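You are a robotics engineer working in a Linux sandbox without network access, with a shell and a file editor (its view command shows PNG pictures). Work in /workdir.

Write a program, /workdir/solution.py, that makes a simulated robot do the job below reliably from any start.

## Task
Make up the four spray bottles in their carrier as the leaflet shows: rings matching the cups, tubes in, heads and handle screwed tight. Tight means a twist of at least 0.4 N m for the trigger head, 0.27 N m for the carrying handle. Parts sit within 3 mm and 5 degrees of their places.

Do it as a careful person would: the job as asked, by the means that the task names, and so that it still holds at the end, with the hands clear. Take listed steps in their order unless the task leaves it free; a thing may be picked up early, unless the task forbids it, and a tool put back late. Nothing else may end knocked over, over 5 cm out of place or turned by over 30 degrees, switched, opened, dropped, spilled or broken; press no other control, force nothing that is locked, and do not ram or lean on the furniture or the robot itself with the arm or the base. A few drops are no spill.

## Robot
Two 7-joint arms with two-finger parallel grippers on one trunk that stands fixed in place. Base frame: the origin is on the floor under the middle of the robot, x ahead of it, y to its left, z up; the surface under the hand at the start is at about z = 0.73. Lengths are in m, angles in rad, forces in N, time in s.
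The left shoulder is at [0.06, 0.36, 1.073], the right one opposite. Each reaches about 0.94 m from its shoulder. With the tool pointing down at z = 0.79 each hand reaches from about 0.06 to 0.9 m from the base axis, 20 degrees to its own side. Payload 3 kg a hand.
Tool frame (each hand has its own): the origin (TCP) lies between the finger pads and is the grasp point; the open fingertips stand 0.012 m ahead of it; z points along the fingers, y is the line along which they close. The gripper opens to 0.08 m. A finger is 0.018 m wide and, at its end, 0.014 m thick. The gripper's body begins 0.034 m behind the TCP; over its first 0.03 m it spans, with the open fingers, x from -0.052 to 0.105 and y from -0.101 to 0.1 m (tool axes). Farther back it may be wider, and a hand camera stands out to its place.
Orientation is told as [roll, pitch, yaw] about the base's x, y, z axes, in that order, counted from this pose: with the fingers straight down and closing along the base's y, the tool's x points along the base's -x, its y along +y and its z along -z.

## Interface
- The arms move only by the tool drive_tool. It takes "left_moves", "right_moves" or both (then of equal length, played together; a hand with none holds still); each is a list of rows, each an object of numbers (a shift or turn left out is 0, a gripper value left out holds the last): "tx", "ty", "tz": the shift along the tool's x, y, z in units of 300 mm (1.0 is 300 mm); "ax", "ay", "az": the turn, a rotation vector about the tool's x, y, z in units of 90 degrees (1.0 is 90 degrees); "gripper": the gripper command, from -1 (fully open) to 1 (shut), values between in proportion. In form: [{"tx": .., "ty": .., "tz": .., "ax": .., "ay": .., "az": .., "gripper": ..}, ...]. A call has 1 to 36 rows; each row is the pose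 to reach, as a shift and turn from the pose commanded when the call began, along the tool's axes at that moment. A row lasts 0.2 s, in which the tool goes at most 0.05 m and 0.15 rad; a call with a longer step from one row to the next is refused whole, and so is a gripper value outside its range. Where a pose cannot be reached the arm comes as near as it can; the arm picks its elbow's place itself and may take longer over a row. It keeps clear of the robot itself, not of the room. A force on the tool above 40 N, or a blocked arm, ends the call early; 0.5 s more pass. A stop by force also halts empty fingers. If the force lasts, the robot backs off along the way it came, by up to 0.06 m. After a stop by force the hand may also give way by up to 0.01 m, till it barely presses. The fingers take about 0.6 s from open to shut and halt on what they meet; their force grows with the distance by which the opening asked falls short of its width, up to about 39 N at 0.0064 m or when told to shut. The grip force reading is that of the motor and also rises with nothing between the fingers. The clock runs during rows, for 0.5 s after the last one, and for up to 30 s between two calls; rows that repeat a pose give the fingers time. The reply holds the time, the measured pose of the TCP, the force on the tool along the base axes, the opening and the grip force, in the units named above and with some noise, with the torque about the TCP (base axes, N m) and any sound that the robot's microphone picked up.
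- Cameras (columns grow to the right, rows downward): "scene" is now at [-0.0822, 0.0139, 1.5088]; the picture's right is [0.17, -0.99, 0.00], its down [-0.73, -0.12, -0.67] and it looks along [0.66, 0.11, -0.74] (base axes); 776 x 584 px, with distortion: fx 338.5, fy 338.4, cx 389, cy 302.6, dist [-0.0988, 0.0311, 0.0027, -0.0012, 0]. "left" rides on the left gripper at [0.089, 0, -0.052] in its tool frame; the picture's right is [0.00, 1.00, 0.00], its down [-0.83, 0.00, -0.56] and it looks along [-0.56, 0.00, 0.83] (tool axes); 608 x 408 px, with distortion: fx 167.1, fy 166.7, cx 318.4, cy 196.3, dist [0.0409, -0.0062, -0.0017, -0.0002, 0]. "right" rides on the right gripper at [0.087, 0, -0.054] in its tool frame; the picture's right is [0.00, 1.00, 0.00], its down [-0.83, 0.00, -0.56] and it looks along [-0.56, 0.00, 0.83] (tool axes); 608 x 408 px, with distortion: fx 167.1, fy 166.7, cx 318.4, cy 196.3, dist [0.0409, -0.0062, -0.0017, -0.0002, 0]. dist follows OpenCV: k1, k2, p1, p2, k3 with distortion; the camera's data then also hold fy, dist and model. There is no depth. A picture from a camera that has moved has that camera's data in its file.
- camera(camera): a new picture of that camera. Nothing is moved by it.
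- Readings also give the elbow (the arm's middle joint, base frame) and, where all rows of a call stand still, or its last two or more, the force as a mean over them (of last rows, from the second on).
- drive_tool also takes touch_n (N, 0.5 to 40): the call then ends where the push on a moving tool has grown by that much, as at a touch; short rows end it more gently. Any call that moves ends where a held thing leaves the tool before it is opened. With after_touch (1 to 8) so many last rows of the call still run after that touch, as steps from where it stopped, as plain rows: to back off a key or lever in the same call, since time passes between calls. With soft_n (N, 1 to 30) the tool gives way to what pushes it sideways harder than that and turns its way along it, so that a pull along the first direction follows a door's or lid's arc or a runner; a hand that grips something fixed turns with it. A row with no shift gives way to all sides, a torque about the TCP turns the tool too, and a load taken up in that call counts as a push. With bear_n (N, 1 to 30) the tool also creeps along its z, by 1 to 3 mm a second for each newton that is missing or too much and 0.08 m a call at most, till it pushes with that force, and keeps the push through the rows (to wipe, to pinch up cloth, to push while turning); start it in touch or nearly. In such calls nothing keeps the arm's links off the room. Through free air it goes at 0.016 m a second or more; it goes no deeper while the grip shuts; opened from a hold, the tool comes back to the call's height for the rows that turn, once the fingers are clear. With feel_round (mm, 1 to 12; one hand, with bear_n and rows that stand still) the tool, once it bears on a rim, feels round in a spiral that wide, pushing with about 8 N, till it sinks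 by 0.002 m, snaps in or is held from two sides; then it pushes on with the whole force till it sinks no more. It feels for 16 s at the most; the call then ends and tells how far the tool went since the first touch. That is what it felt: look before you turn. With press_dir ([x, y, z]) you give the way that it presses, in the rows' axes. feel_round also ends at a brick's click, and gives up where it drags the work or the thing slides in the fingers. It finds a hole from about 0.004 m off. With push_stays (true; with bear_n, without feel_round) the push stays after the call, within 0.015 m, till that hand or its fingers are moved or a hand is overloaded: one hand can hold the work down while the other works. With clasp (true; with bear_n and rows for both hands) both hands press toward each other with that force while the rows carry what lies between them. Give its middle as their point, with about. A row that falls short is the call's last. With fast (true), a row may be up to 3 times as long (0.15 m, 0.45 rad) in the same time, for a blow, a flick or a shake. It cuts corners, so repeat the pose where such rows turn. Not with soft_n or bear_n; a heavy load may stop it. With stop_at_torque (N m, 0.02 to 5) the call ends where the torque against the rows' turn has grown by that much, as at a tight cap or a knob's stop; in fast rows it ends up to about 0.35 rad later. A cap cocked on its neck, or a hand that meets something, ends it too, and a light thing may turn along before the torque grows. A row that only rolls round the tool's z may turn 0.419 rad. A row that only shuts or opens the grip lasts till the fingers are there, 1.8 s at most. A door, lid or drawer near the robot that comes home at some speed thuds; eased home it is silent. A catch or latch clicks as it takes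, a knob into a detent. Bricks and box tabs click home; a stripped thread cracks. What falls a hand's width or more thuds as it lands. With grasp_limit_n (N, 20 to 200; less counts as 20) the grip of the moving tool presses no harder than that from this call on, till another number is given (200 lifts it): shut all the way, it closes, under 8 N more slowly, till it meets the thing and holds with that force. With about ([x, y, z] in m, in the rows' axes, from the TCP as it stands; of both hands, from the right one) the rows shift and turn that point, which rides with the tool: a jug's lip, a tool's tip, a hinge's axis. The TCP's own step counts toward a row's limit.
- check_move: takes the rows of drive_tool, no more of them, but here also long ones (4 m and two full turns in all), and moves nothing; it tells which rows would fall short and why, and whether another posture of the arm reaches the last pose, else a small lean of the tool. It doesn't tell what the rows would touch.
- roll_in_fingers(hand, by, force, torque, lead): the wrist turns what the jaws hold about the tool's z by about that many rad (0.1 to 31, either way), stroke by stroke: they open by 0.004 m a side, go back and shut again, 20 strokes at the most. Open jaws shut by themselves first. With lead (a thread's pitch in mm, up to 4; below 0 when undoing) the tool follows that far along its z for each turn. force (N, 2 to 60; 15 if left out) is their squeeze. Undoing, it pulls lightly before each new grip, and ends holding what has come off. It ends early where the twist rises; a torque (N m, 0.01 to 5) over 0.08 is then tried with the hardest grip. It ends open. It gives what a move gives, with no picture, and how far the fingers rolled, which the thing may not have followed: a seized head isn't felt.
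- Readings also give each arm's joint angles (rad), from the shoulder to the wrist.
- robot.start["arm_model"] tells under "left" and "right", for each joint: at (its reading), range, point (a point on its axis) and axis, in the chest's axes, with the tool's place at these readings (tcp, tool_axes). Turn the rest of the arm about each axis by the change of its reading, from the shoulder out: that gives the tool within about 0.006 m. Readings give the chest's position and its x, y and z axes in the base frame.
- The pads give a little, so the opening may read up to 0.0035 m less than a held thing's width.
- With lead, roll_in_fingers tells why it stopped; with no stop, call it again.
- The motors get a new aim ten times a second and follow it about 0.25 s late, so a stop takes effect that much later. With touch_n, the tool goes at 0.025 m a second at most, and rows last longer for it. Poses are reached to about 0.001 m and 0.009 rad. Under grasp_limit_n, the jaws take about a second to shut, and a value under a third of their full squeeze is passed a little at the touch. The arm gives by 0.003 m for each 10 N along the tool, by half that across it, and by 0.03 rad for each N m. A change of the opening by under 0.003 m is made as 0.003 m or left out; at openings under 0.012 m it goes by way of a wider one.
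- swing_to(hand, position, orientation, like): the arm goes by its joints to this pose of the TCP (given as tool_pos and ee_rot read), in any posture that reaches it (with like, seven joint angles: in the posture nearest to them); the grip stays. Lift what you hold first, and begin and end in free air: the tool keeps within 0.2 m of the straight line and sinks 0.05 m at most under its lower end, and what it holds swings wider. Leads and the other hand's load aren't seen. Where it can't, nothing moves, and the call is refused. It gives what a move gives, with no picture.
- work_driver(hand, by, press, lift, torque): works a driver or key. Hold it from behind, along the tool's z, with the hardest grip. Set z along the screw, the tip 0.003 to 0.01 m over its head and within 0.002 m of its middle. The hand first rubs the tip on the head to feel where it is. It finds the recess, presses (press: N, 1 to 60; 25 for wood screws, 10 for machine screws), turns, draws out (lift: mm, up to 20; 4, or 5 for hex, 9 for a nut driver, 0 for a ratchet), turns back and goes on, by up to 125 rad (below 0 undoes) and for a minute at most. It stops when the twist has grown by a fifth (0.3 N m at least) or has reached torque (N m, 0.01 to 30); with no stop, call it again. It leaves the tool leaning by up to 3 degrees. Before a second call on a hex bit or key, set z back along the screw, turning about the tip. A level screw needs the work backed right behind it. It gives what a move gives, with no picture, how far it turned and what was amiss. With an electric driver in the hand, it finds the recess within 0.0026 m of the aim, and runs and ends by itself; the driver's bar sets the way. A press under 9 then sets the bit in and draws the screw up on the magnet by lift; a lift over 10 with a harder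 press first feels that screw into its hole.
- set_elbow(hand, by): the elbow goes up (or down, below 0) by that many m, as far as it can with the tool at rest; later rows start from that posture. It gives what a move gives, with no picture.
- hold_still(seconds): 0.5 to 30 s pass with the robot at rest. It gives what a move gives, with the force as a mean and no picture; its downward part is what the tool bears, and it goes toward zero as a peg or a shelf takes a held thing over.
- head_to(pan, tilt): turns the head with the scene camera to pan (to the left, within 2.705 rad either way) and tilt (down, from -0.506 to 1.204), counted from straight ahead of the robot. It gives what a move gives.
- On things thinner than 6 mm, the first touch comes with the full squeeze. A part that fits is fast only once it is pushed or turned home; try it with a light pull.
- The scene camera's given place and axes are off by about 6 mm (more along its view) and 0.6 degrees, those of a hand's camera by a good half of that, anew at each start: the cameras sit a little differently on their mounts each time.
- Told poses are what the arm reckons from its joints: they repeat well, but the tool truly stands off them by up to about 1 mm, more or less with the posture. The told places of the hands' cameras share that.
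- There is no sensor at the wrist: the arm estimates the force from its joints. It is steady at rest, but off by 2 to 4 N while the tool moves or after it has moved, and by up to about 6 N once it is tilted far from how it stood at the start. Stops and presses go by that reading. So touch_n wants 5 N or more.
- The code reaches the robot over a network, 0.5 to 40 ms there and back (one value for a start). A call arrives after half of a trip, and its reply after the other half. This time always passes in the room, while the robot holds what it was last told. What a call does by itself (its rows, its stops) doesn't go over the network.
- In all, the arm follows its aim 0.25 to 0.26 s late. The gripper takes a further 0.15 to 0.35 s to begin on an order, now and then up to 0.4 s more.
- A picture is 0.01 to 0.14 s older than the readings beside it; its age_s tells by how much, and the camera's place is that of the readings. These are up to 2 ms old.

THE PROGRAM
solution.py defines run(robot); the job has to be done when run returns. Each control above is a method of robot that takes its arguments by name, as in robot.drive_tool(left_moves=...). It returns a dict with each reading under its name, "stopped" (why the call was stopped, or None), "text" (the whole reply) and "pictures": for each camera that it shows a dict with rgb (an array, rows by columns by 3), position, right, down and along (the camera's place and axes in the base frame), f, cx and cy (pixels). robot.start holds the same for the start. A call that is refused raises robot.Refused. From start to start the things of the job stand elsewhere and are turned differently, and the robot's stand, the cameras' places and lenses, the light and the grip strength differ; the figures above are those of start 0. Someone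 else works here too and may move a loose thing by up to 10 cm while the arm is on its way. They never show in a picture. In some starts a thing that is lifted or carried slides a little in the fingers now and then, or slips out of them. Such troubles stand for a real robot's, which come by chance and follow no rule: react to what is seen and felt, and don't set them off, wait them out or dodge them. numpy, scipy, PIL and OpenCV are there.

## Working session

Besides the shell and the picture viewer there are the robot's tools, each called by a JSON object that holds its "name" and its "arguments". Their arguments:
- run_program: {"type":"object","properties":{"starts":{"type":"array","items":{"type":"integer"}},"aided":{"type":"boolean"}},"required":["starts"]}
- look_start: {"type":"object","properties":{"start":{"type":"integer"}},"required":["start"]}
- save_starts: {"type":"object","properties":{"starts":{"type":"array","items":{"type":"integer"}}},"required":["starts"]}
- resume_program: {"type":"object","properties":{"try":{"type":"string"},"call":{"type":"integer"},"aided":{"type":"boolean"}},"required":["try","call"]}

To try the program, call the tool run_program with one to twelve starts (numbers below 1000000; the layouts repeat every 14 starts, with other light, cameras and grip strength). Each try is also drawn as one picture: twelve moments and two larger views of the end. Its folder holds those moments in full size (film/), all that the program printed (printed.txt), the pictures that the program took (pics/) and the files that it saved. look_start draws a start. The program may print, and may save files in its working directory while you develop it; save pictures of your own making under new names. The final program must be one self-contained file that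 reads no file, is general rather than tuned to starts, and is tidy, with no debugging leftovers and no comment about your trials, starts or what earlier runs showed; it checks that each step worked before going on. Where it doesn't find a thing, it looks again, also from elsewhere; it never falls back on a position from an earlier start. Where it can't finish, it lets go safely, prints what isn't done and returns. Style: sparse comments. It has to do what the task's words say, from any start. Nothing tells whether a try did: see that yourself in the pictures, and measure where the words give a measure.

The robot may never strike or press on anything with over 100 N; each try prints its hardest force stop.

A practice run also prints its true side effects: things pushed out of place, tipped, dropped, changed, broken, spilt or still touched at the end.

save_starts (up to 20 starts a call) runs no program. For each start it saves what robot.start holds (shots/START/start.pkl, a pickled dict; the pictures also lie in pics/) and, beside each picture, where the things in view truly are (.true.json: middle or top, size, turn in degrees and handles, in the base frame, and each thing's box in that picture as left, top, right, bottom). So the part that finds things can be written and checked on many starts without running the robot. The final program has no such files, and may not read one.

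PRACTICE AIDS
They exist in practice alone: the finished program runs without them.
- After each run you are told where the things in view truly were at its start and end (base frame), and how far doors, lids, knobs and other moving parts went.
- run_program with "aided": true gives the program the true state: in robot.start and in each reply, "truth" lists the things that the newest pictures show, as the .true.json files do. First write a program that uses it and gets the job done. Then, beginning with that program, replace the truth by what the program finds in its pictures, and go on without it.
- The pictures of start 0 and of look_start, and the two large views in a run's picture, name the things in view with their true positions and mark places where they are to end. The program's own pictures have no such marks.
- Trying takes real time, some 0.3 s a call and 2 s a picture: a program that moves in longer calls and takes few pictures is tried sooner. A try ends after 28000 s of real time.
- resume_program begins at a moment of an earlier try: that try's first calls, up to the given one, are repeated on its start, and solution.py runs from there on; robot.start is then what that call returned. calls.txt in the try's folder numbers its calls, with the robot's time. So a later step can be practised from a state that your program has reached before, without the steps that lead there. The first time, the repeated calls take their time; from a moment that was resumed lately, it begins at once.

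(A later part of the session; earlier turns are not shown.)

```bash
cd /workdir/dev; cat p4_arm.py p5_world.py
```

```text
def skew(a):
    return np.cross(np.eye(3), a)


class Chain:
    """One arm's kinematics, for many postures at once."""

    def __init__(self, model, chest):
        self.zero, self.range = np.array(model['at']), np.array(model['range'])
        self.points, self.axes = chest(model['point']), unit(np.array(model['axis']) @ chest.R.T)
        self.tool = chest * Pose(model['tcp'], Rotation.from_matrix(np.transpose(model['tool_axes'])).as_matrix())
        self.shoulder = self.points[0]

    def forward(self, q):
        """The tool's place and axes, and the joints' places and axes."""
        p, R = np.zeros((len(q), 3)), np.tile(np.eye(3), (len(q), 1, 1))
        points, axes_ = [], []
        for c, a, t in zip(self.points, self.axes, (q - self.zero).T[..., None, None]):
            points.append(p + R @ c)
            axes_.append(R @ a)
            K = skew(a)
            R = R @ (np.eye(3) + np.sin(t) * K + (1 - np.cos(t)) * (K @ K))
            p = points[-1] - R @ c
        return p + R @ self.tool.p, R @ self.tool.R, np.stack(points, 1), np.stack(axes_, 1)

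    def solve(self, poses, q, steps=12):
        """Postures near q with the elbow up, and whether they reach the poses."""
        p, R = np.array([t.p for t in poses]), np.array([t.R for t in poses])
        q = np.array(np.broadcast_to(q, (len(p), 7)))
        lo, hi = self.range[:, 0] + .06, self.range[:, 1] - .06
        lo[3], lo[6], hi[6] = .8, -np.inf, np.inf
        weight = vec(1, 1, .25, 1, 1, 1, 1)
        for i in range(steps + 1):
            tp, tR, points, ax = self.forward(q)
            e = np.c_[p - tp, .3 * Rotation.from_matrix(R @ tR.transpose(0, 2, 1)).as_rotvec()]
            if i == steps:
                return q, np.linalg.norm(e, axis=1) < .001
            J = np.concatenate([np.cross(ax, tp[:, None] - points), .3 * ax], 2)
            pull = -.5 * q * (weight < 1) * (i < steps - 3)
            e, J = e - np.einsum('nj,njk->nk', pull, J), J * weight[:, None]
            dq = pull + weight * (J @ np.linalg.solve(J.transpose(0, 2, 1) @ J + 1e-4 * np.eye(6), e[..., None]))[..., 0]
            q = np.clip(q + dq / np.maximum(1, abs(dq).max(1, keepdims=True) / .5), lo, hi)

    def strain(self, q):
        """How awkward the postures are; inf beyond the joints' range."""
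        room = np.minimum(q - self.range[:, 0], self.range[:, 1] - q)
        cost = 2 * np.maximum(0, .4 - room).sum(-1) + .15 * abs(q[..., 4]) + .05 * abs(q[..., 6] + .6)
        cost = cost + 1.5 * np.maximum(0, 1.2 - q[..., 3]) + 2 * np.maximum(0, .5 - abs(q[..., 5]))
        return np.where(room.min(-1) < .05, np.inf, cost)

    def postures(self, poses):
        """The easiest posture for each pose, and its strain."""
        n = len(poses)
        q = np.tile(vec(0, .3, 0, 1.9, 0, 1.1, 0), (3, n, 1))
        q[..., 0] = [bearing(t.p - .2 * t.z - self.shoulder) * self.axes[0, 2] for t in poses]
        q[..., 4] = vec(0, 1.7, -1.7)[:, None]
        q = q.reshape(-1, 7)
        R = self.forward(q)[1].transpose(0, 2, 1) @ np.array([t.R for t in poses * 3])
        q[:, 6] = np.arctan2(R[:, 1, 0] - R[:, 0, 1], R[:, 0, 0] + R[:, 1, 1]) * np.sign(self.axes[6] @ self.tool.z)
        q, ok = self.solve(poses * 3, q, 16)
        middle = self.range[6].mean()
        q[:, 6] = middle + wrap(q[:, 6] - middle)
        cost = np.where(ok, self.strain(q), np.inf).reshape(3, n)
        return q.reshape(3, n, 7)[cost.argmin(0), range(n)], cost.min(0)

    def balls(self, q):
        """Middles and radii of balls that cover the forearm."""
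        _, _, points, ax = self.forward(q[None])
        elbow, wrist, bracket = points[0, 3], points[0, 5], -np.sign(self.shoulder[1]) * ax[0, 5]
        along = wrist + vec(0, .2, .4, .6, .8, 1)[:, None] * (elbow - wrist)
        middles = np.vstack([along, along[:3] + vec(.075, .075, .05)[:, None] * bracket, (wrist + points[0, 6]) / 2])
        return middles, vec(.058, .05, .055, .06, .065, .08, .05, .05, .05, .055)


def eased(path, pace=1.0):
    """Rows along a chain of poses, starting and ending gently."""
    cost = [max(norm(b.p - a.p) / .046, norm(rotvec(b.R @ a.R.T)) / .138) + 1e-6 for a, b in zip(path, path[1:])]
    ends = np.r_[0, np.cumsum(np.divide(cost, pace))]
    steps = np.r_[.6, np.ones(max(0, int(np.ceil(ends[-1] - 1.2)))), .45, .15] if ends[-1] > .3 else np.ones(1)
    marks = np.interp(np.cumsum(steps) / steps.sum() * ends[-1], ends, np.arange(len(path)))
    return [path[i].toward(path[i + 1], m - i) for m in marks for i in [min(int(m), len(path) - 2)]]


def as_rows(start, poses):
    rows, last = [], np.zeros(3)
    for pose in poses:
        step = start.inv() * pose
        w = rotvec(step.R)
        last = min((w, w - 2 * np.pi * unit(w)), key=lambda v: norm(v - last))
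        rows.append(dict(zip(('tx', 'ty', 'tz', 'ax', 'ay', 'az'), map(float, np.r_[step.p / .3, last / (np.pi / 2)]))))
    return rows


SIDES = ('left', 'right')


class Link:
    """The robot with its newest readings."""

    def __init__(self, robot):
        self.robot, self.reading = robot, robot.start

    def call(self, control, **arguments):
        self.reading = getattr(self.robot, control)(**arguments)
        return self.reading['stopped']

    def twists(self):
        """Each hand's torque about the upright, as a mean of several readings."""
        found = []
        for _ in range(3):
            self.call('hold_still', seconds=.5)
            found.append([self.reading[side + '_torque'][2] for side in SIDES])
        return dict(zip(SIDES, np.mean(found, 0)))

    def picture(self, camera):
        return self.robot.camera(camera=camera)['pictures'][camera]


class Hand:
    def __init__(self, link, side):
        start = link.robot.start
        self.link, self.side, self.sign = link, side, 1 if side == 'left' else -1
        self.chain = Chain(start['arm_model'][side], Pose(start['chest position'], np.transpose(start['chest axes'])))
        self.mount, self.cast, self.aim = np.zeros(6), np.ones(3), self.pose
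        self.rest, self.shunned = Pose([.3, .36 * self.sign, 1.22], DOWN), []
        self.taken = self.load = self.hold = None

    def read(self, name):
        return np.array(self.link.reading[f'{self.side}_{name}'], float)

    @property
    def pose(self):
        return Pose(self.read('tool_pos'), Rotation.from_euler('xyz', self.read('ee_rot')).as_matrix() @ DOWN)

    @property
    def joints(self):
        return self.read('joint angles')

    @property
    def gap(self):
        return float(self.read('finger_gap'))

    def off(self, goal):
        return max(norm(goal.p - self.pose.p), .1 * norm(rotvec(goal.R @ self.pose.R.T)))

    def drive(self, poses, gap=None, loaded=False, **options):
        """Plays one pose a row and gives why it stopped, if it did. A loaded arm stands off its aim, which then counts."""
        self.aim = self.aim if loaded else self.pose
        for i in range(0, len(poses), 36):
            rows = as_rows(self.aim, poses[i:i + 36])
            if gap is not None:
                rows = [dict(row, gripper=float(np.clip(1 - 2 * gap / WIDEST, -1, 1))) for row in rows]
            stopped = self.link.call('drive_tool', **{self.side + '_moves': rows}, **options)
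            stopped = stopped or ('out of reach' in self.link.reading['text'] and 'out of reach')
            self.aim = self.pose if stopped else poses[i + len(rows) - 1]
            if stopped:
                return stopped

    def line(self, goal, within=.0015, pace=1.0, **options):
        """Goes straight to the pose, and corrects what is left."""
        for _ in range(3):
            stopped = self.drive(eased([self.pose, goal], pace), **options)
            if stopped or self.off(goal) < within:
                return stopped

    def grip(self, gap):
        self.drive([self.aim], gap, True)
        return self.gap

    def straighten(self):
        """Brings the elbow back up to where the plans have it."""
        if abs(self.joints[2]) > .2:
            before = self.joints
            self.link.call('set_elbow', hand=self.side, by=.1)
            log('elbow', before, self.joints)

    def reaches(self, poses):
        rows = as_rows(self.pose, poses[::-len(poses) // 36][::-1])
        return 'short' not in self.link.robot.check_move(**{self.side + '_moves': rows})['text']

    def look(self):
        shade = [block((-.03, .024), (-.11, .11), (-.13, -.032))] + fingers(round(self.gap, 3), .001)
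        return View(self.link.picture(self.side), self.mount, [(self.pose, shade)], self.cast)


class Part:
    def __init__(self, kind, pose, state='loose'):
        self.kind, self.pose, self.state, self.done = kind, pose, state, set()

    @property
    def middle(self):
        return self.pose(self.kind.middle)

    @property
    def upright(self):
        return self.pose.z[2] > 0.7

    @property
    def thing(self):
        return self.pose, self.kind.solids


def within(points, bounds, margin=0.0):
    return np.all([(points[..., i] > lo - margin) & (points[..., i] < hi + margin) for i, (lo, hi) in enumerate(bounds)], 0)


def grid(xs, ys, z):
    return np.stack(np.meshgrid(xs, ys, [z], indexing='ij'), -1)[:, :, 0]


class World:
    """What stands where."""

    def __init__(self, station, colours):
        self.station, self.colours, self.leaflet, self.parts, self.care = station, colours, [], [], 1.0

    def cups(self, station=None):
        return [((station or self.station) * Pose(place), CUP[colour]) for place, colour in zip(CUP_PLACES, self.colours)]

    def things(self, but=()):
        fixed = [(self.station, FIXTURE)] + self.cups() + self.leaflet
        return fixed + [part.thing for part in self.parts if part not in but]

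    def count(self, kind):
        return sum(part.kind is kind for part in self.parts)

    def fitted(self, kind, place):
        return next((part for part in self.parts if part.kind is kind and part.state == 'fitted' and norm(flat(part.pose.p - place)) < .012), None)

    def under(self, part):
        """What the part is fitted to."""
        near = [thing for thing in self.cups() + [other.thing for other in self.parts if other is not part]
                if norm(flat(thing[0].p - part.pose.p)) < .01]
        return near + [(self.station, TRAY + STUD)]

    def ground(self, points, margin=0.0):
        return self.station.p[2] - BOARD_THICKNESS * ~within(self.station.inv()(points), BOARD, margin)

    def cast(self, view):
        """The camera's colour cast, told from the board's wood."""
        points = grid(np.arange(-.2, .11, .01), np.arange(-.42, .42, .01), 0).reshape(-1, 3)
        points = self.station(points[abs(points[:, :2]).max(1) > .12])
        c = np.log(sample(view.rgb, view.project(points[view.shows(points)])).clip(1, 255))
        return np.exp(np.median(c - c[:, 1:2], 0) + np.median(c[:, 1])) / [156, 130, 95]

    def prepare(self, view):
        """Tells the view where it sees the bare board or desk, against which a clear bottle shows."""
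        d, back = view.directions(), self.station.inv()
        eye, local = back(view.pose.p), d @ np.float32(back.R.T)
        on_board, on_desk = (within(eye + local * ((z - eye[2]) / np.minimum(local[..., 2:], -1e-3)), bounds, margin)
                             for z, bounds, margin in ((0, BOARD, -.002), (-BOARD_THICKNESS, DESK, -.004)))
        blocked = hidden(view.pose.p, view.pose.p + unit(d[::4, ::4].reshape(-1, 3)), view.blockers)
        blocked = cv2.resize(blocked.reshape(d[::4, ::4].shape[:2]).astype(np.uint8), d.shape[1::-1])
        free = cv2.dilate(blocked, np.ones((7, 7))) == 0
        view.telling = {'free': free, **dict.fromkeys(COLOURS, free), **dict.fromkeys(('clear', 'white', 'dark', 'black'), on_desk & free)}
        view.tint = np.where(on_board, .47, .27).astype(np.float32)
        return view


def find_carrier(view):
    """The carrier's rough place and the colours of its cups, or None."""
    places = grid(np.arange(.3, 1.0, .006), np.arange(-.4, .4, .006), BOARD_Z).reshape(-1, 1, 3)
    best = (0.0,)
    for yaw in np.arange(-40, 41, 10) * DEG:
        rims = [view.project(places + (circle(.03, CUP_HEIGHT, 10) + place) @ rot(Z * yaw).T) for place in CUP_PLACES]
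        fits = np.sqrt(np.clip([[sample(view.share(c), uv).mean(1) for c in COLOURS] for uv in rims], 0, 1))
        for order in permutations(range(4)):
            score = fits[range(4), order].mean(0)
            i = score.argmax()
            if score[i] > best[0]:
                best = score[i], Pose(places[i, 0], rot(Z * yaw)), [COLOURS[k] for k in order]
    return World(*best[1:]) if best[0] > .75 else None


def cup_sights(view, cups):
    return [(view, *cup, [other for other in cups if other is not cup]) for cup in cups]


def calibrate_scene(world, view):
    def sights(x):
        view.mount = x
        return cup_sights(view, world.cups()) + [(view, world.station, BOARD_TOP, [])]

    sigma = [.006, .006, .012, .01, .01, .01]
    x = fit(np.zeros(6), sigma, lambda x: sights(x)[:4], (10, 6, 3, 2))[0]
    view.mount = fit(x, sigma, sights, (5, 3, 2, 1.5), np.zeros(6))[0]
    return view.mount


def calibrate_hand(world, views, tool, gap):
    """The camera's mount and the carrier's place, from the cups in several views and the finger pads in the first."""
    def station(x):
        return world.station.turned(Z * x[3]).shifted(x[:3])

    def sights(x, board=()):
        for view in views + [bare]:
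            view.mount = x[4:]
        cups = world.cups(station(x))
        return ([s for view in views for s in cup_sights(view, cups)] + [(bare, tool, finger_pads, [])]
                + [(view, station(x), board, cups + [(station(x), FIXTURE)]) for view in views if board])

    bare, finger_pads = copy(views[0]), pads(gap)
    bare.blockers = ()
    sigma = [.012, .012, .001, .05, .004, .004, .008, .008, .008, .008]
    x = fit(np.zeros(10), sigma, sights, (14, 10, 7, 5, 3, 2))[0]
    x, agreement, _ = fit(x, sigma, lambda x: sights(x, BOARD_TOP), (3, 2, 1.5), np.zeros(10))
    sights(x)
    return x[4:], station(x), agreement


def find_leaflet(world, views):
    def place(x):
        return world.station * Pose([x[0], x[1], -BOARD_THICKNESS], rot(Z * x[2]) @ rot(Y * x[3]))

    def frame(inset):
        y, z = .21 - inset, .302 - inset
        corners = vec([0, y, inset], [0, y, z], [0, -y, z], [0, -y, inset], [0, y, inset])
        return np.vstack([np.linspace(a, b, 12) for a, b in zip(corners, corners[1:])])

    places = grid(np.arange(.1, .35, .006), np.arange(-.3, .3, .006), 0).reshape(-1, 1, 3)
    light, best = np.log(cv2.GaussianBlur(views[0].rgb[..., 1], (0, 0), .6) + 4), (-1.0,)
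    for yaw in np.arange(-27, 28, 3) * DEG:
        inside, outside = (sample(light, views[0].project(places @ world.station.R.T + place([0, 0, yaw, 26 * DEG])(frame(m))))
                           for m in (.004, -.008))
        score = np.clip(inside - outside, -.3, .3).mean(1)
        best = max(best, (score.max(), *places[score.argmax(), 0, :2], yaw))
    if best[0] < .12:
        return []
    x = fit([*best[1:], 26 * DEG], [.01, .01, .03, .05], lambda x: [(v, place(x), LEAFLET, []) for v in views], (6, 4, 3, 2))[0]
    return [(place(x), LEAFLET), (place(x * [1, 1, 1, 0]), LEAFLET_FOOT)]


def probes(solids, rest):
    """Points in and beside a resting part, each with the colour to test there and a weight."""
    found, around = [], circle(1, 0, 8)
    for s in solids:
        if s.bore:
            inner = circle((s.bore[0] + s.verts[:, 0].max()) / 2, s.middle[2], 10)
        else:
            inner = s.spread(max(.008, s.radius / 2.5))
            inner = s.middle + (inner - s.middle) * np.maximum(.6, 1 - .005 / np.linalg.norm(inner - s.middle, axis=1))[:, None]
            inner = inner[np.linspace(0, len(inner) - 1, min(len(inner), 8 + int(200 * s.radius))).astype(int)]
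        corners = rest(s.verts)
        outer = corners[np.argmax(corners @ around.T + 1e-6 * corners[:, 2:], 0)] + .009 * around
        outer = outer[np.min([o.distance(rest.inv()(outer)) for o in solids], 0) > .005]
        weight = s.radius ** 1.5 / sum(o.radius ** 1.5 for o in solids)
        found += [(p, s.colour, weight / len(inner)) for p in rest(inner)] + [(p, s.colour, -.05 * weight) for p in outer]
    return found


class Search:
    """Finds parts that rest on the desk, from several views at once."""
    STEP, PAD, PROBES = .003, 45, {}

    def __init__(self, world, views, near=None, radius=.15):
        self.world, self.views = world, views
        corners = world.station(box((-.26, .36), (-.6, .63), [0])) if near is None else near + radius * vec(-X - Y, X + Y)
        lo, hi = corners.min(0) - self.PAD * self.STEP, corners.max(0) + self.PAD * self.STEP
        self.cells = grid(np.arange(lo[0], hi[0], self.STEP), np.arange(lo[1], hi[1], self.STEP), 0)
        self.cells[..., 2] = world.ground(self.cells)
        self.pixels, self.evidence, self.layers = {}, {}, {}
        self.covers, self.taken = [{} for _ in views], []
        for thing in world.things():
            self.cover(*thing)

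    def cover(self, pose, solids):
        """Marks what a known thing hides and explains."""
        for view, masks in zip(self.views, self.covers):
            for s in solids:
                view.paint(masks.setdefault(s.colour or 'any', np.zeros(view.rgb.shape[:2], np.uint8)), pose, s, 1)
        for s in solids:
            corners = pose(s.middle + .85 * (s.verts - s.middle))
            cells = ((corners - self.cells[0, 0])[:, 1::-1] / self.STEP).round().astype(np.int32)
            if s.colour != 'any':
                self.taken.append((cv2.convexHull(cells), corners[:, 2].min() - BOARD_Z, corners[:, 2].max() - BOARD_Z))
        self.evidence, self.layers = {}, {}

    def witness(self, colour):
        """For each view, the log likelihood of the colour times its weight, and the weight."""
        if colour not in self.evidence:
            self.evidence[colour] = []
            for view, masks in zip(self.views, self.covers):
                share, covered = view.share(colour), np.any(list(masks.values()), 0)
                alike = {'clear': masks, 'new': (), 'white': (colour, 'any', 'clear'), 'dark': (colour, 'any', 'clear')}.get(colour, (colour, 'any'))
                explained = np.any([m for c, m in masks.items() if c in alike], 0)
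                weight = np.float32(view.telling[colour] * np.where(covered, share * ~explained, 1))
                self.evidence[colour].append(np.dstack([np.log(share + .3) * weight, weight]))
        return self.evidence[colour]

    def pixels_of(self, points):
        return [np.where(((points - v.pose.p) @ v.pose.z > .02)[..., None], v.project(points), -9).astype(np.float32) for v in self.views]

    def likelihood(self, colour, pixels):
        total = sum(cv2.remap(e, uv, None, cv2.INTER_LINEAR) for e, uv in zip(self.witness(colour), pixels))
        return np.exp((total[..., 0] - .2) / (total[..., 1] + .3)) - .3

    def layer(self, colour, height):
        if height not in self.pixels:
            self.pixels[height] = self.pixels_of(self.cells + Z * height)
        if (colour, height) not in self.layers:
            self.layers[colour, height] = self.likelihood(colour, self.pixels[height])
            for outline, low, high in self.taken:
                if low < height < high:
                    cv2.fillConvexPoly(self.layers[colour, height], outline, -.3)
        return self.layers[colour, height]

    def candidates(self, kind):
        """The best place for each way to rest, best first."""
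        if kind not in self.PROBES:
            self.PROBES[kind] = [probes(kind.solids, rest) for rest in kind.rests]
        pad, found = self.PAD, []
        places = self.cells[pad:-pad, pad:-pad]
        rows, columns = places.shape[:2]
        for rest, marks in zip(kind.rests, self.PROBES[kind]):
            score = np.zeros((rows, columns), np.float32)
            for p, colour, weight in marks:
                i, j = pad + np.round(p[:2] / self.STEP).astype(int)
                step = .006 if p[2] < .03 else .012
                layer = self.layer(colour, round(step * round(p[2] / step), 3))
                score = cv2.scaleAdd(layer[i:i + rows, j:j + columns], weight, score)
            at = np.unravel_index(score.argmax(), score.shape)
            found.append((float(score[at]), rest.shifted(places[at])))
        return sorted(found, key=lambda f: -f[0])

    def flanks(self, p, R):
        """How well the sides of bottles in these poses meet edges."""
        radii, heights = np.transpose([(.0268, z) for z in np.linspace(.01, .09, 6)] + [(.0195, .107), (.0115, .133), (.0115, .146)])
        axis, total = p[:, None] + (heights[:, None] - BOTTLE.middle[2]) * R[:, None, :, 2], 0
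        for view in self.views:
            out = radii[:, None] * unit(np.cross(R[:, None, :, 2], axis - view.pose.p))
            for side in (1, -1):
                uv = view.project(axis + side * out)
                n = unit(uv - view.project(axis))
                across = np.dstack([n ** 2, n[..., 0] * n[..., 1], np.ones(uv.shape[:2])])
                found = cv2.remap(view.edges, uv.astype(np.float32), None, cv2.INTER_LINEAR)
                total = total + np.c_[(found * across)[..., :3].sum((1, 2)), found[..., 3].sum(1)]
        return total[:, 0] / (total[:, 1] + 20)

    def strays(self, kind):
        """Likely poses of any tilt and height, best first, climbed to from random ones."""
        marks = [mark for mark in probes(plain(kind, 'new'), Pose()) if mark[2] > 0]
        points, colours, weights = (np.array(column) for column in zip(*marks))
        cores = np.array([(*c, -s.distance(c[None])[0]) for s in kind.solids for z in (-.25, 0, .25)
                          for c in [(s.low + s.high) / 2 + Z * z * (s.high - s.low)]])
        known = cKDTree(np.vstack([pose(s.skin[np.hypot(*s.skin[:, :2].T) > (s.bore or [-1])[0]]) for pose, solids in self.world.things() for s in solids]))
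        points, random = points - kind.middle, np.random.default_rng(0)

        def scores(p, R):
            places = p[:, None] + points @ R.transpose(0, 2, 1)
            score = sum(self.likelihood(c, self.pixels_of(places[:, colours == c])) @ weights[colours == c] for c in set(colours))
            inside = cores[:, 3] - known.query(p[:, None] + (cores[:, :3] - kind.middle) @ R.transpose(0, 2, 1), distance_upper_bound=.03)[0]
            sunk = np.maximum(inside.max(1) - .002, self.world.ground(p) - places[..., 2].min(1)).clip(0)
            return score - 30 * sunk - hidden(self.views[0].pose.p, p, self.world.leaflet[:1]) + (4 * self.flanks(p, R) if kind is BOTTLE else 0)

        heights, lead = np.arange(.006, .13, .012).round(3), min(set(colours))
        volume = np.array([cv2.GaussianBlur(self.layer(lead, height), (0, 0), 1) for height in heights])
        k, i, j = np.unravel_index(random.choice(np.argsort(-volume, axis=None)[:6000], 30000), volume.shape)
        R = Rotation.random(len(k), 0).as_matrix()
        p = self.cells[i, j] + heights[k, None] * Z - np.einsum('nij,nj->ni', R, random.choice(points[colours == lead], len(k)))
        score = scores(p, R)
        keep = np.argsort(-score)[:400]
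        p, R, score = p[keep], R[keep], score[keep]
        for spread in np.geomspace(1, .15, 120):
            near = p + random.normal(0, .007 * spread, p.shape)
            turned = Rotation.from_rotvec(random.normal(0, .2 * spread, p.shape)).as_matrix() @ R
            new = scores(near, turned)
            better = new > score
            p[better], R[better], score[better] = near[better], turned[better], new[better]
        return [(score[i], Pose(p[i] - R[i] @ kind.middle, R[i])) for i in np.argsort(-score)]

    def best(self, kind, state='loose'):
        """The likeliest part of that kind, its score, and the share of its outline that agrees."""
        poses, count, spacing = (self.strays(kind), 30, .012) if state == 'stray' else (self.candidates(kind), 4, .03)
        tried, found = [], []
        for score, pose in poses:
            if len(tried) < count and all(kind.distance(pose, other) > spacing for other in tried):
                tried.append(pose)
                part = Part(kind, pose, state)
                part.pose, agreement = refine(self.world, part, self.views)
                found.append((part, score, agreement))
        FOUND[:] = sorted(found,key=lambda f: -f[1] * (f[2] + .3))
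        return max(found, key=lambda f: f[2] + .3 * f[1] if state == 'stray' else f[1] * (f[2] + .3))

FOUND = []
def refine(world, part, views, solids=None, shift=.006, tilt=None, reaches=(6, 4, 3, 2, 1.5)):
    """A part's pose fitted to the views, and the share of its outline that agrees."""
    uneven = np.ptp(world.ground(part.pose(part.kind.skin[::5]) + box((-.006, .006), (-.006, .006), [0])[:, None])) > 0
    if part.state == 'stray':
        rise, usual, solids = shift, .15, solids or plain(part.kind)
    elif part.upright and part.kind not in RINGS.values():
        rise, usual = .004 if uneven else .001, .01
    else:
        rise, usual = (.004, .03 if part.kind is BOTTLE else .25) if uneven else (.001, .03 if part.kind is BOTTLE else .1)
    tilt = min(usual, tilt or usual)
    others = [(pose, [s for s in pieces if s.colour != 'clear']) for pose, pieces in world.things([part])
              if norm((pose.p - part.middle)[:2]) < .3 or pose is world.station]

    def pose(x):
        return part.pose.turned(x[3:], part.middle).shifted(x[:3])

    x, agreement, _ = fit(np.zeros(6), [shift, shift, rise, tilt, tilt, .15],
                          lambda x: [(view, pose(x), solids or part.kind.solids, others) for view in views], reaches)
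    return pose(x), agreement


def is_gone(world, part, view):
    """Whether the view shows a part's place well, but not the part."""
    points = contour(view, *part.thing, world.things([part]))[0]
    return len(points) > 50 and norm(part.middle - view.pose.p) < .35 and refine(world, part, [view], None, .002, .02, (4, 2))[1] < .22


@lru_cache(None)
def plain(kind, cue=None):
    """A part's solids with another cue than colour for the pale ones: by default, any edge."""
    return [s if s.colour in COLOURS else Solid(s.verts, cue or 'any ' + s.colour, s.bore) for s in kind.solids]


def tube_swing(view, tool, hold):
    """A held tube swings along the line of sight, so that only the end of its shaft tells how far."""
    swings = np.arange(-14, 14, .25) * DEG
    tips = tool([rot(Y * swing) @ (hold.p + .002 * X) for swing in swings])
    light = np.log(8 + sample(cv2.GaussianBlur(view.rgb, (0, 0), .7), view.project(tips)).clip(0))
    step = light[6:] - light[:-6]
    change = np.linalg.norm(step - .7 * step.mean(1, keepdims=True), axis=1)
    first = np.argmax(change > .1)
    return swings[3 + first + change[first:first + 5].argmax()] if first else 0.0


def refine_hold(view, tool, kind, hold):
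    """How a part lies in the fingers, where it can slide and swing between the pads, and the share that agrees."""
    sigma = vec(.003, .0004, .003, .008, .01 if kind is TUBE else .08, .008, .05)

    def pose(x):
        return Pose(x[:3], rot(x[3:6])) * hold * Pose(R=rot(Z * x[6]))

    def attempt(x, z, swing, reaches):
        x, agreement, _ = fit(vec(x, 0, z, 0, swing, 0, 0), sigma, lambda x: [(view, tool * pose(x), plain(kind), [])], reaches, np.zeros(7))
        return agreement - .025 * norm(x / sigma), pose(x), agreement

    swings = (0,) if kind is TUBE else (0, .07, -.07)
    tries = [attempt(0, 0, 0, (7, 5, 3, 2, 1.5))] + [attempt(0, z, swing, (3, 2, 1.5)) for z in (0, .003) for swing in swings]
    if max(found[2] for found in tries) < .65:
        tries += [attempt(x, z, 3 * swing, (7, 5, 3, 2, 1.5)) for x, z in ((0, 0), (0, .007), (.006, 0), (-.006, 0)) for swing in swings]
    _, found, agreement = max(tries, key=lambda found: found[0])
    if kind is TUBE:
        found = Pose(R=rot(Y * tube_swing(view, tool, found))) * found
    return found, agreement


def refine_marks(view, marks, others):
    """The common shift of some things from where they are thought to be, and the share that agrees."""
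    def sights(x):
        moved = [(pose.shifted(x), solids) for pose, solids in marks]
        return [(view, *mark, others + [m for m in moved if m is not mark]) for mark in moved]

    return fit(np.zeros(3), [.002, .002, .0005], sights, (5, 3, 2, 1.5))[:2]
```

```bash
cd /workdir/dev; cat p6_plan.py
```

```text
def pieces(gap, kind=None, hold=None):
    """What moves with the tool: each solid with its pose in the tool, its margin, and whether it may touch the work."""
    found = [(s, None, .004, False) for s in PALM] + [(s, None, .008, False) for s in WRIST]
    found += [(s, None, .002, True) for s in fingers(round(gap, 3))]
    return found + [(s, hold, .002, True) for s in (kind.solids if kind else [])]


class Room:
    """All that a hand may run into; work are the solids that its fingers and its load may touch."""
    FAR = .03

    def __init__(self, world, work=(), but=(), extra=()):
        def points(things):
            return np.vstack([np.zeros((0, 3))] + [pose(s.skin) for pose, solids in things for s in solids])

        def is_work(pose, solid):
            return any(solid in solids and norm(pose.p - p.p) < 1e-9 for p, solids in work)

        rest = points([(pose, [s for s in solids if not is_work(pose, s)]) for pose, solids in world.things(but) + list(extra)])
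        self.world, self.points = world, np.vstack([rest, points(work)])
        self.foreign, self.tree = np.arange(len(self.points)) < len(rest), cKDTree(self.points)

    def clearance(self, pose, body, chain=None, q=None, enough=-1.0):
        """The least room left beyond the margins, up to FAR; ends early once that is under enough."""
        least, wall, care = self.FAR, self.world.station.inv(), self.world.care
        if q is not None:
            middles, radii = chain.balls(q)
            room = np.minimum(self.tree.query(middles, distance_upper_bound=.15)[0], middles[:, 2] - BOARD_Z)
            least = min(least, (np.minimum(room, wall(middles)[:, 1] - DESK[1][0]) - radii).min() - .008 * care)
        near = (self.points - pose.p) @ pose.R
        inside = np.einsum('ij,ij->i', near, near) < .34 ** 2
        near, foreign = near[inside], self.foreign[inside]
        for solid, place, margin, touches in body:
            if least < enough:
                break
            corners = (pose * place if place else pose)(solid.verts)
            if corners[:, 2].min() < BOARD_Z + .04 and not place:
                least = min(least, (corners[:, 2] - self.world.ground(corners, .003)).min() - (.001 if touches else margin) * care)
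            least = min(least, wall(corners)[:, 1].min() - DESK[1][0] - .015 * care)
            points = place.inv()(near) if place else near
            reach = max(least, 0) + margin
            close = np.all((points > solid.low - reach) & (points < solid.high + reach), 1) & (foreign | (not touches))
            if close.any():
                least = min(least, solid.distance(points[close]).min() - margin * care)
        return least


def backed(pose, by):
    return pose.shifted(-pose.z * by)


def tilt(pose):
    return angle(pose.z, -Z)


def room_along(hand, room, stops, q):
    """The least clearance at the (pose, body) stops, which lie near posture q; negative if one is out of reach."""
    qs, ok = hand.chain.solve([pose for pose, _ in stops], q, 8)
    if not ok.all() or np.isinf(hand.chain.strain(qs)).any():
        return -1.0
    least = room.FAR
    for (pose, body), q in zip(stops, qs):
        least = min(least, room.clearance(pose, body, hand.chain, q, 0.0))
        if least < 0:
            break
    return least


def reluctance(hand, pose):
    """The cost of reaching across to the other side, and of going where the hand has failed before."""
    across = -hand.sign * pose.p[1]
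    failures = sum(norm(pose.p - other.p) < .1 and abs(pose.R - other.R).max() < .2 for other in hand.shunned)
    return 2 * max(0, across) + 6 * max(0, across - .1) + 1.2 * failures


def cheapest(hand, room, poses, costs, stops, limit=np.inf, count=1):
    """The best of the poses as (cost, index, posture); stops(i) is what must be clear for each."""
    usable = [i for i, pose in enumerate(poses) if costs[i] < limit and pose.z[2] < .1
              and norm(pose.p - .207 * pose.z - hand.chain.shoulder) < .8]
    if not usable:
        return []
    qs, strain = hand.chain.postures([poses[i] for i in usable])
    found, total = [], strain + [costs[i] + reluctance(hand, poses[i]) for i in usable]
    for k in np.argsort(total):
        if total[k] >= (found[count - 1][0] if len(found) >= count else limit):
            break
        least = room_along(hand, room, stops(usable[k]), qs[k])
        if least >= 0:
            found.append((total[k] + .6 * np.exp(-least / .004), usable[k], qs[k]))
            found.sort(key=lambda f: f[0])
    return found[:count]


def route(hand, room, body, start, goal, floor):
    """Poses from one (pose, posture) to another, lifted over what is in the way, and the clearance at each; or None."""
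    (a, qa), (b, qb), chain = start, goal, hand.chain
    n = int(max(norm(b.p - a.p) / .02, abs(qb - qa).max() / .12)) + 2
    share = np.linspace(0, 1, n + 1)[:, None]
    qs, ps = qa + share * (qb - qa), a.p + share * (b.p - a.p)
    Rs = chain.forward(qs)[1]
    Rs[0], Rs[-1] = a.R, b.R
    ends = [(end, min(room.clearance(end, body), .02)) for end in (a, b)]

    def wanted(pose):
        return min([.02] + [c - .001 + .25 * norm(pose.p - end.p) for end, c in ends])

    def clear(pose):
        return room.clearance(pose, body, enough=wanted(pose)) >= wanted(pose)

    z = np.maximum(ps[:, 2], floor)
    for i in range(1, n):
        while not clear(Pose(level(ps[i], z[i]), Rs[i])):
            z[i] += .012
            if z[i] > 1.3:
                return None
    lifted = np.where(z > ps[:, 2], z, 0)
    z = np.maximum(z, np.max([lifted, np.roll(lifted, 1), np.roll(lifted, -1)], 0))
    z = np.maximum(z, np.minimum(np.maximum.accumulate(z), np.maximum.accumulate(z[::-1])[::-1]))
    corners = [(a, qa)] + [(Pose(level(p, h), R), q) for p, h, R, q in zip(ps, z, Rs, qs)] + [(b, qb)]
    path, seeds = [a], [qa]
    for (p0, _), (p1, q) in zip(corners, corners[1:]):
        steps = int(np.ceil(max(norm(p1.p - p0.p) / .025, abs(p1.R - p0.R).max() / .3) - 1e-6))
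        path += [p0.toward(p1, (k + 1) / steps) for k in range(steps)]
        seeds += [q] * steps
    qs, ok = chain.solve(path, np.array(seeds))
    if not ok[1:].all() or np.isinf(chain.strain(qs[1:])).any() or abs(np.diff(qs, axis=0)).max() > .7:
        return None
    rooms = [room.clearance(pose, body, chain, q) for pose, q in zip(path, qs)]
    if all(c >= min(wanted(pose) - .002, .002) for pose, c in zip(path[1:], rooms[1:])):
        return path, rooms


def routes(hand, room, body, start, goal, floor):
    """The direct route, high if it can be, then some by way of other places."""
    yield from (route(hand, room, body, start, goal, z) for z in sorted({floor, 0}, reverse=True))
    (a, qa), (b, qb) = start, goal
    nearer = [p + reach * unit(flat(hand.chain.shoulder - p)) + Z * up
              for reach, up in ((.1, .05), (.2, .12)) for p in ((a.p + b.p) / 2, a.p, b.p)]
    for p in nearer + [vec(.42, .3 * hand.sign, 1.15)]:
        for share in (1, .5, 0):
            seed = qa + share * (qb - qa)
            via = Pose(p, hand.chain.forward(seed[None])[1][0])
            q, ok = hand.chain.solve([via], seed, 20)
            if ok[0] and room.clearance(via, body, hand.chain, q[0]) > .008:
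                first = route(hand, room, body, start, (via, q[0]), 0)
                second = first and route(hand, room, body, (via, q[0]), goal, 0)
                yield second and (first[0] + second[0][1:], first[1] + second[1][1:])


def arm_things(hand, pose, q, gap):
    """One arm, as something for the other to keep clear of."""
    return [(pose, PALM + WRIST + fingers(round(gap, 3)))] + [(Pose(c), ball(r + .01)) for c, r in zip(*hand.chain.balls(q))]


STAND_OFF, LOOK_BACK = .06, .03
LIFTS = {TUBE: .075, HANDLE: .05}


class Seat:
    """Where a part is to go, how far above that it enters, and what it touches there. A round seat takes it at any turn."""

    def __init__(self, pose, entry, work=(), round_=True, marks=()):
        self.pose, self.entry, self.hover = pose, entry, entry + .012
        self.work, self.round, self.marks = list(work), round_, list(marks)

    def stops(self, tool, kind, hold, opening):
        empty, laden, above = pieces(opening), pieces(opening, kind, hold), tool.shifted(Z * self.hover)
        return [(tool, laden), (above, laden), (backed(above, LOOK_BACK), laden), (backed(tool, .03), empty), (backed(tool, STAND_OFF), empty)]


class Pick:
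    def __init__(self, cost, hand, part, grip, variant, q):
        self.cost, self.hand, self.part, self.grip, self.variant, self.q = cost, hand, part, grip, variant, q

    @property
    def tool(self):
        return self.part.pose * self.variant


def lift_of(part):
    return LIFTS.get(part.kind, .03) if part.upright else .03


def approach(pose, grip, lift):
    body = pieces(grip.opening)
    return [(p, body) for p in (pose, backed(pose, grip.stand_off / 2), backed(pose, grip.stand_off), pose.shifted(Z * lift))]


def plan_picks(hand, part, grip, room, limit=np.inf, count=1, lift=None):
    poses, lift = [part.pose * variant for variant in grip.variants], lift_of(part) if lift is None else lift
    costs = [grip.cost + tilt(pose) if tilt(pose) < 1.0 or part.upright else np.inf for pose in poses]
    return [Pick(cost, hand, part, grip, grip.variants[i], q)
            for cost, i, q in cheapest(hand, room, poses, costs, lambda i: approach(poses[i], grip, lift), limit, count)]


def plan_place(hand, kind, hold, opening, seat, room, limit=np.inf):
    """The best tool pose for putting a held part on the seat, as (cost, pose, posture)."""
    poses = [(seat.pose * hold.inv()).turned(Z * yaw, seat.pose.p) for yaw in np.arange(0, 360 if seat.round else 1, 15) * DEG]
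    costs = [.6 * tilt(pose) for pose in poses]
    if kind is HANDLE:
        around = [part.thing for part in room.world.parts if part.kind is not HANDLE]
        costs = [cost + hidden(pose(LENS.p), seat.pose(circle(.012, 0, 8)), around).mean() for cost, pose in zip(costs, poses)]
    found = cheapest(hand, room, poses, costs, lambda i: seat.stops(poses[i], kind, hold, opening), limit)
    return found and (found[0][0], poses[found[0][1]], found[0][2])


def plan_transfer(world, hands, parts, seat):
    """The easiest pick from which one of the parts can go straight to the seat, or None."""
    best, limit, places = None, np.inf, {}
    there = Room(world, seat.work, but=parts if len(parts) == 1 else ())
    rooms = [Room(world, [part.thing]) for part in parts]
    for grip in sorted(GRIPS[parts[0].kind], key=lambda g: g.cost + abs(g.lean) * DEG):
        least = .6 * tilt(seat.pose * grip.pose)
        for hand in hands:
            for part, here in zip(parts, rooms):
                if grip.cost + least >= limit or not places.get((hand, grip), True):
                    continue
                for pick in plan_picks(hand, part, grip, here, limit - least):
                    if (hand, grip) not in places:
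                        places[hand, grip] = plan_place(hand, part.kind, grip.pose.inv(), grip.opening, seat, there, limit)
                    if places[hand, grip] and pick.cost + places[hand, grip][0] < limit:
                        best, limit = pick, pick.cost + places[hand, grip][0]
    return best


def free_spots(world, room):
    """Places on the board, far apart, with the most room around them first."""
    spots = world.station(grid(np.arange(-.15, .06, .02), np.arange(-.34, .35, .02), 0).reshape(-1, 3))
    standing = room.points[room.points[:, 2] > BOARD_Z + .002]
    low, high = (cKDTree(standing[standing[:, 2] > BOARD_Z + z, :2]).query(spots[:, :2])[0] for z in (0, .04))
    found = []
    for i in np.argsort(-np.minimum(low, .09) - .5 * np.minimum(high, .15) + .1 * np.maximum(0, .42 - spots[:, 0])):
        if all(norm(spots[i] - spot) > .07 for spot in found):
            found.append(spots[i])
    return found[:6]


def plan_shift(world, hands, part, seat):
    """A pick, and a place to lay the part from where it can go to the seat, or None."""
    kind, here = part.kind, Room(world, [part.thing])
    room, there = Room(world, but=[part]), Room(world, seat.work, but=[part])
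    picks = sorted((pick for hand in hands for grip in GRIPS[kind] + MAKESHIFT.get(kind, [])
                    for pick in plan_picks(hand, part, grip, here)), key=lambda pick: pick.cost)[:8]
    fitting = {hand: [grip for grip in GRIPS[kind] if picks and grip.cost == 0
                      and plan_place(hand, kind, grip.pose.inv(), grip.opening, seat, there)] for hand in hands}
    for spot in free_spots(world, room):
        rests, onward = [rest.shifted(spot) for rest in kind.rests if rest.z[2] < .7 or kind not in (HEAD, TUBE, HANDLE)], {}
        for hand in hands:
            options = [(rest, grip, rest * variant) for rest in rests for grip in fitting[hand] for variant in grip.variants[::2]
                       if (rest.R @ variant.z)[2] < -.94]
            poses = [pose for _, _, pose in options]
            for cost, i, _ in cheapest(hand, room, poses, list(map(tilt, poses)), lambda i: approach(poses[i], options[i][1], .03), count=14):
                onward[options[i][0]] = min(cost, onward.get(options[i][0], np.inf))
        plans = []
        for pick in picks:
            options = [(Seat(rest, .01, round_=False), cost, variant) for rest, cost in onward.items() for variant in pick.grip.variants]
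            poses = [place.pose * variant for place, _, variant in options]
            costs = [pick.cost + cost + tilt(pose) for (_, cost, _), pose in zip(options, poses)]
            for cost, i, _ in cheapest(pick.hand, room, poses, costs, lambda i: options[i][0].stops(
                    poses[i], kind, options[i][2].inv(), pick.grip.opening), min([np.inf] + [plan[0] for plan in plans])):
                plans.append((cost, pick, Seat(poses[i] * pick.grip.pose.inv(), .01, round_=False)))
        if plans:
            return min(plans, key=lambda plan: plan[0])[1:]


SWEEP = 10 * DEG


def sweep(hand, room, tool, q, body, axis):
    """The postures, by whole steps of turn about the upright through axis, to which the tool can go from here."""
    found = {0: q}
    for way in (1, -1):
        for step in range(way, 34 * way, way):
            pose = tool.turned(Z * step * SWEEP, axis)
            q, ok = hand.chain.solve([pose], found[step - way], 6)
            if not ok[0] or hand.chain.strain(q[0]) > 1.8 or room.clearance(pose, body, hand.chain, q[0], 0) < 0:
                break
            found[step] = q[0]
    return found


def plan_turns(world, hand, part, grips):
    """The picks by which a standing part can be turned, each with its sweep."""
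    here, around, found = Room(world, [part.thing]), Room(world, world.under(part), but=[part]), []
    for grip in sorted(grips, key=lambda g: tilt(g.pose)):
        if tilt(grip.pose) > .01 and any(len(steps) > 22 for _, steps in found):
            break
        for pick in plan_picks(hand, part, grip, here, lift=0):
            found.append((pick, sweep(hand, around, pick.tool, pick.q, pieces(grip.opening, part.kind, grip.pose.inv()), part.pose.p)))
    return found


TWIST = 25 * DEG


def plan_tightening(world, hands, bottle, head):
    """Yields ways to tighten a head: a pick that steadies the bottle, and one on the head as it then has to stand."""
    bottle.pose = Pose(bottle.pose.p, world.station.R)
    room, side = Room(world, [bottle.thing], but=[head]), np.sign(world.station.inv()(head.pose.p)[1])
    holders = [pick for hand in hands for grip in STEADYING for pick in plan_picks(hand, bottle, grip, room, lift=0)]
    stands = [Part(HEAD, Pose(head.pose.p, R)) for R in all_round(UPRIGHT, 36)]
    skins = np.array([stand.pose(HEAD.skin[::4]) for stand in stands])
    for holder in sorted(holders, key=lambda pick: pick.cost - .4 * pick.hand.sign * (side - pick.tool.z[1])):
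        other, = (hand for hand in hands if hand is not holder.hand)
        back = backed(holder.tool, holder.grip.stand_off)
        way_in = [holder.tool] + [back.shifted(Z * up) for up in np.arange(0, .13, .02)]
        gaps = np.min([solid.distance(pose.inv()(skins.reshape(-1, 3))).reshape(len(stands), -1).min(1)
                       for pose in way_in for solid in PALM + fingers(holder.grip.opening)], 0)
        free = [stand for i, stand in enumerate(stands) if gaps[np.arange(i - 3, i + 1)].min() > .005]
        beside, found = Room(world, world.under(head), [head], arm_things(holder.hand, holder.tool, holder.q, .053)), []
        for grip in sorted(FLATS, key=lambda g: abs(g.lean)):
            poses, laden = [stand.pose * grip.pose for stand in free], pieces(grip.opening, HEAD, grip.pose.inv())
            for cost, i, q in cheapest(other, beside, poses, [.5 * tilt(grip.pose)] * len(poses), lambda i: [
                    (poses[i].turned(-Z * TWIST, head.pose.p), laden)] + approach(poses[i], grip, 0),
                    min([np.inf] + [pick.cost for pick in found])):
                found.append(Pick(cost, other, free[i], grip, grip.pose, q))
        if found:
            yield holder, found[-1]
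```

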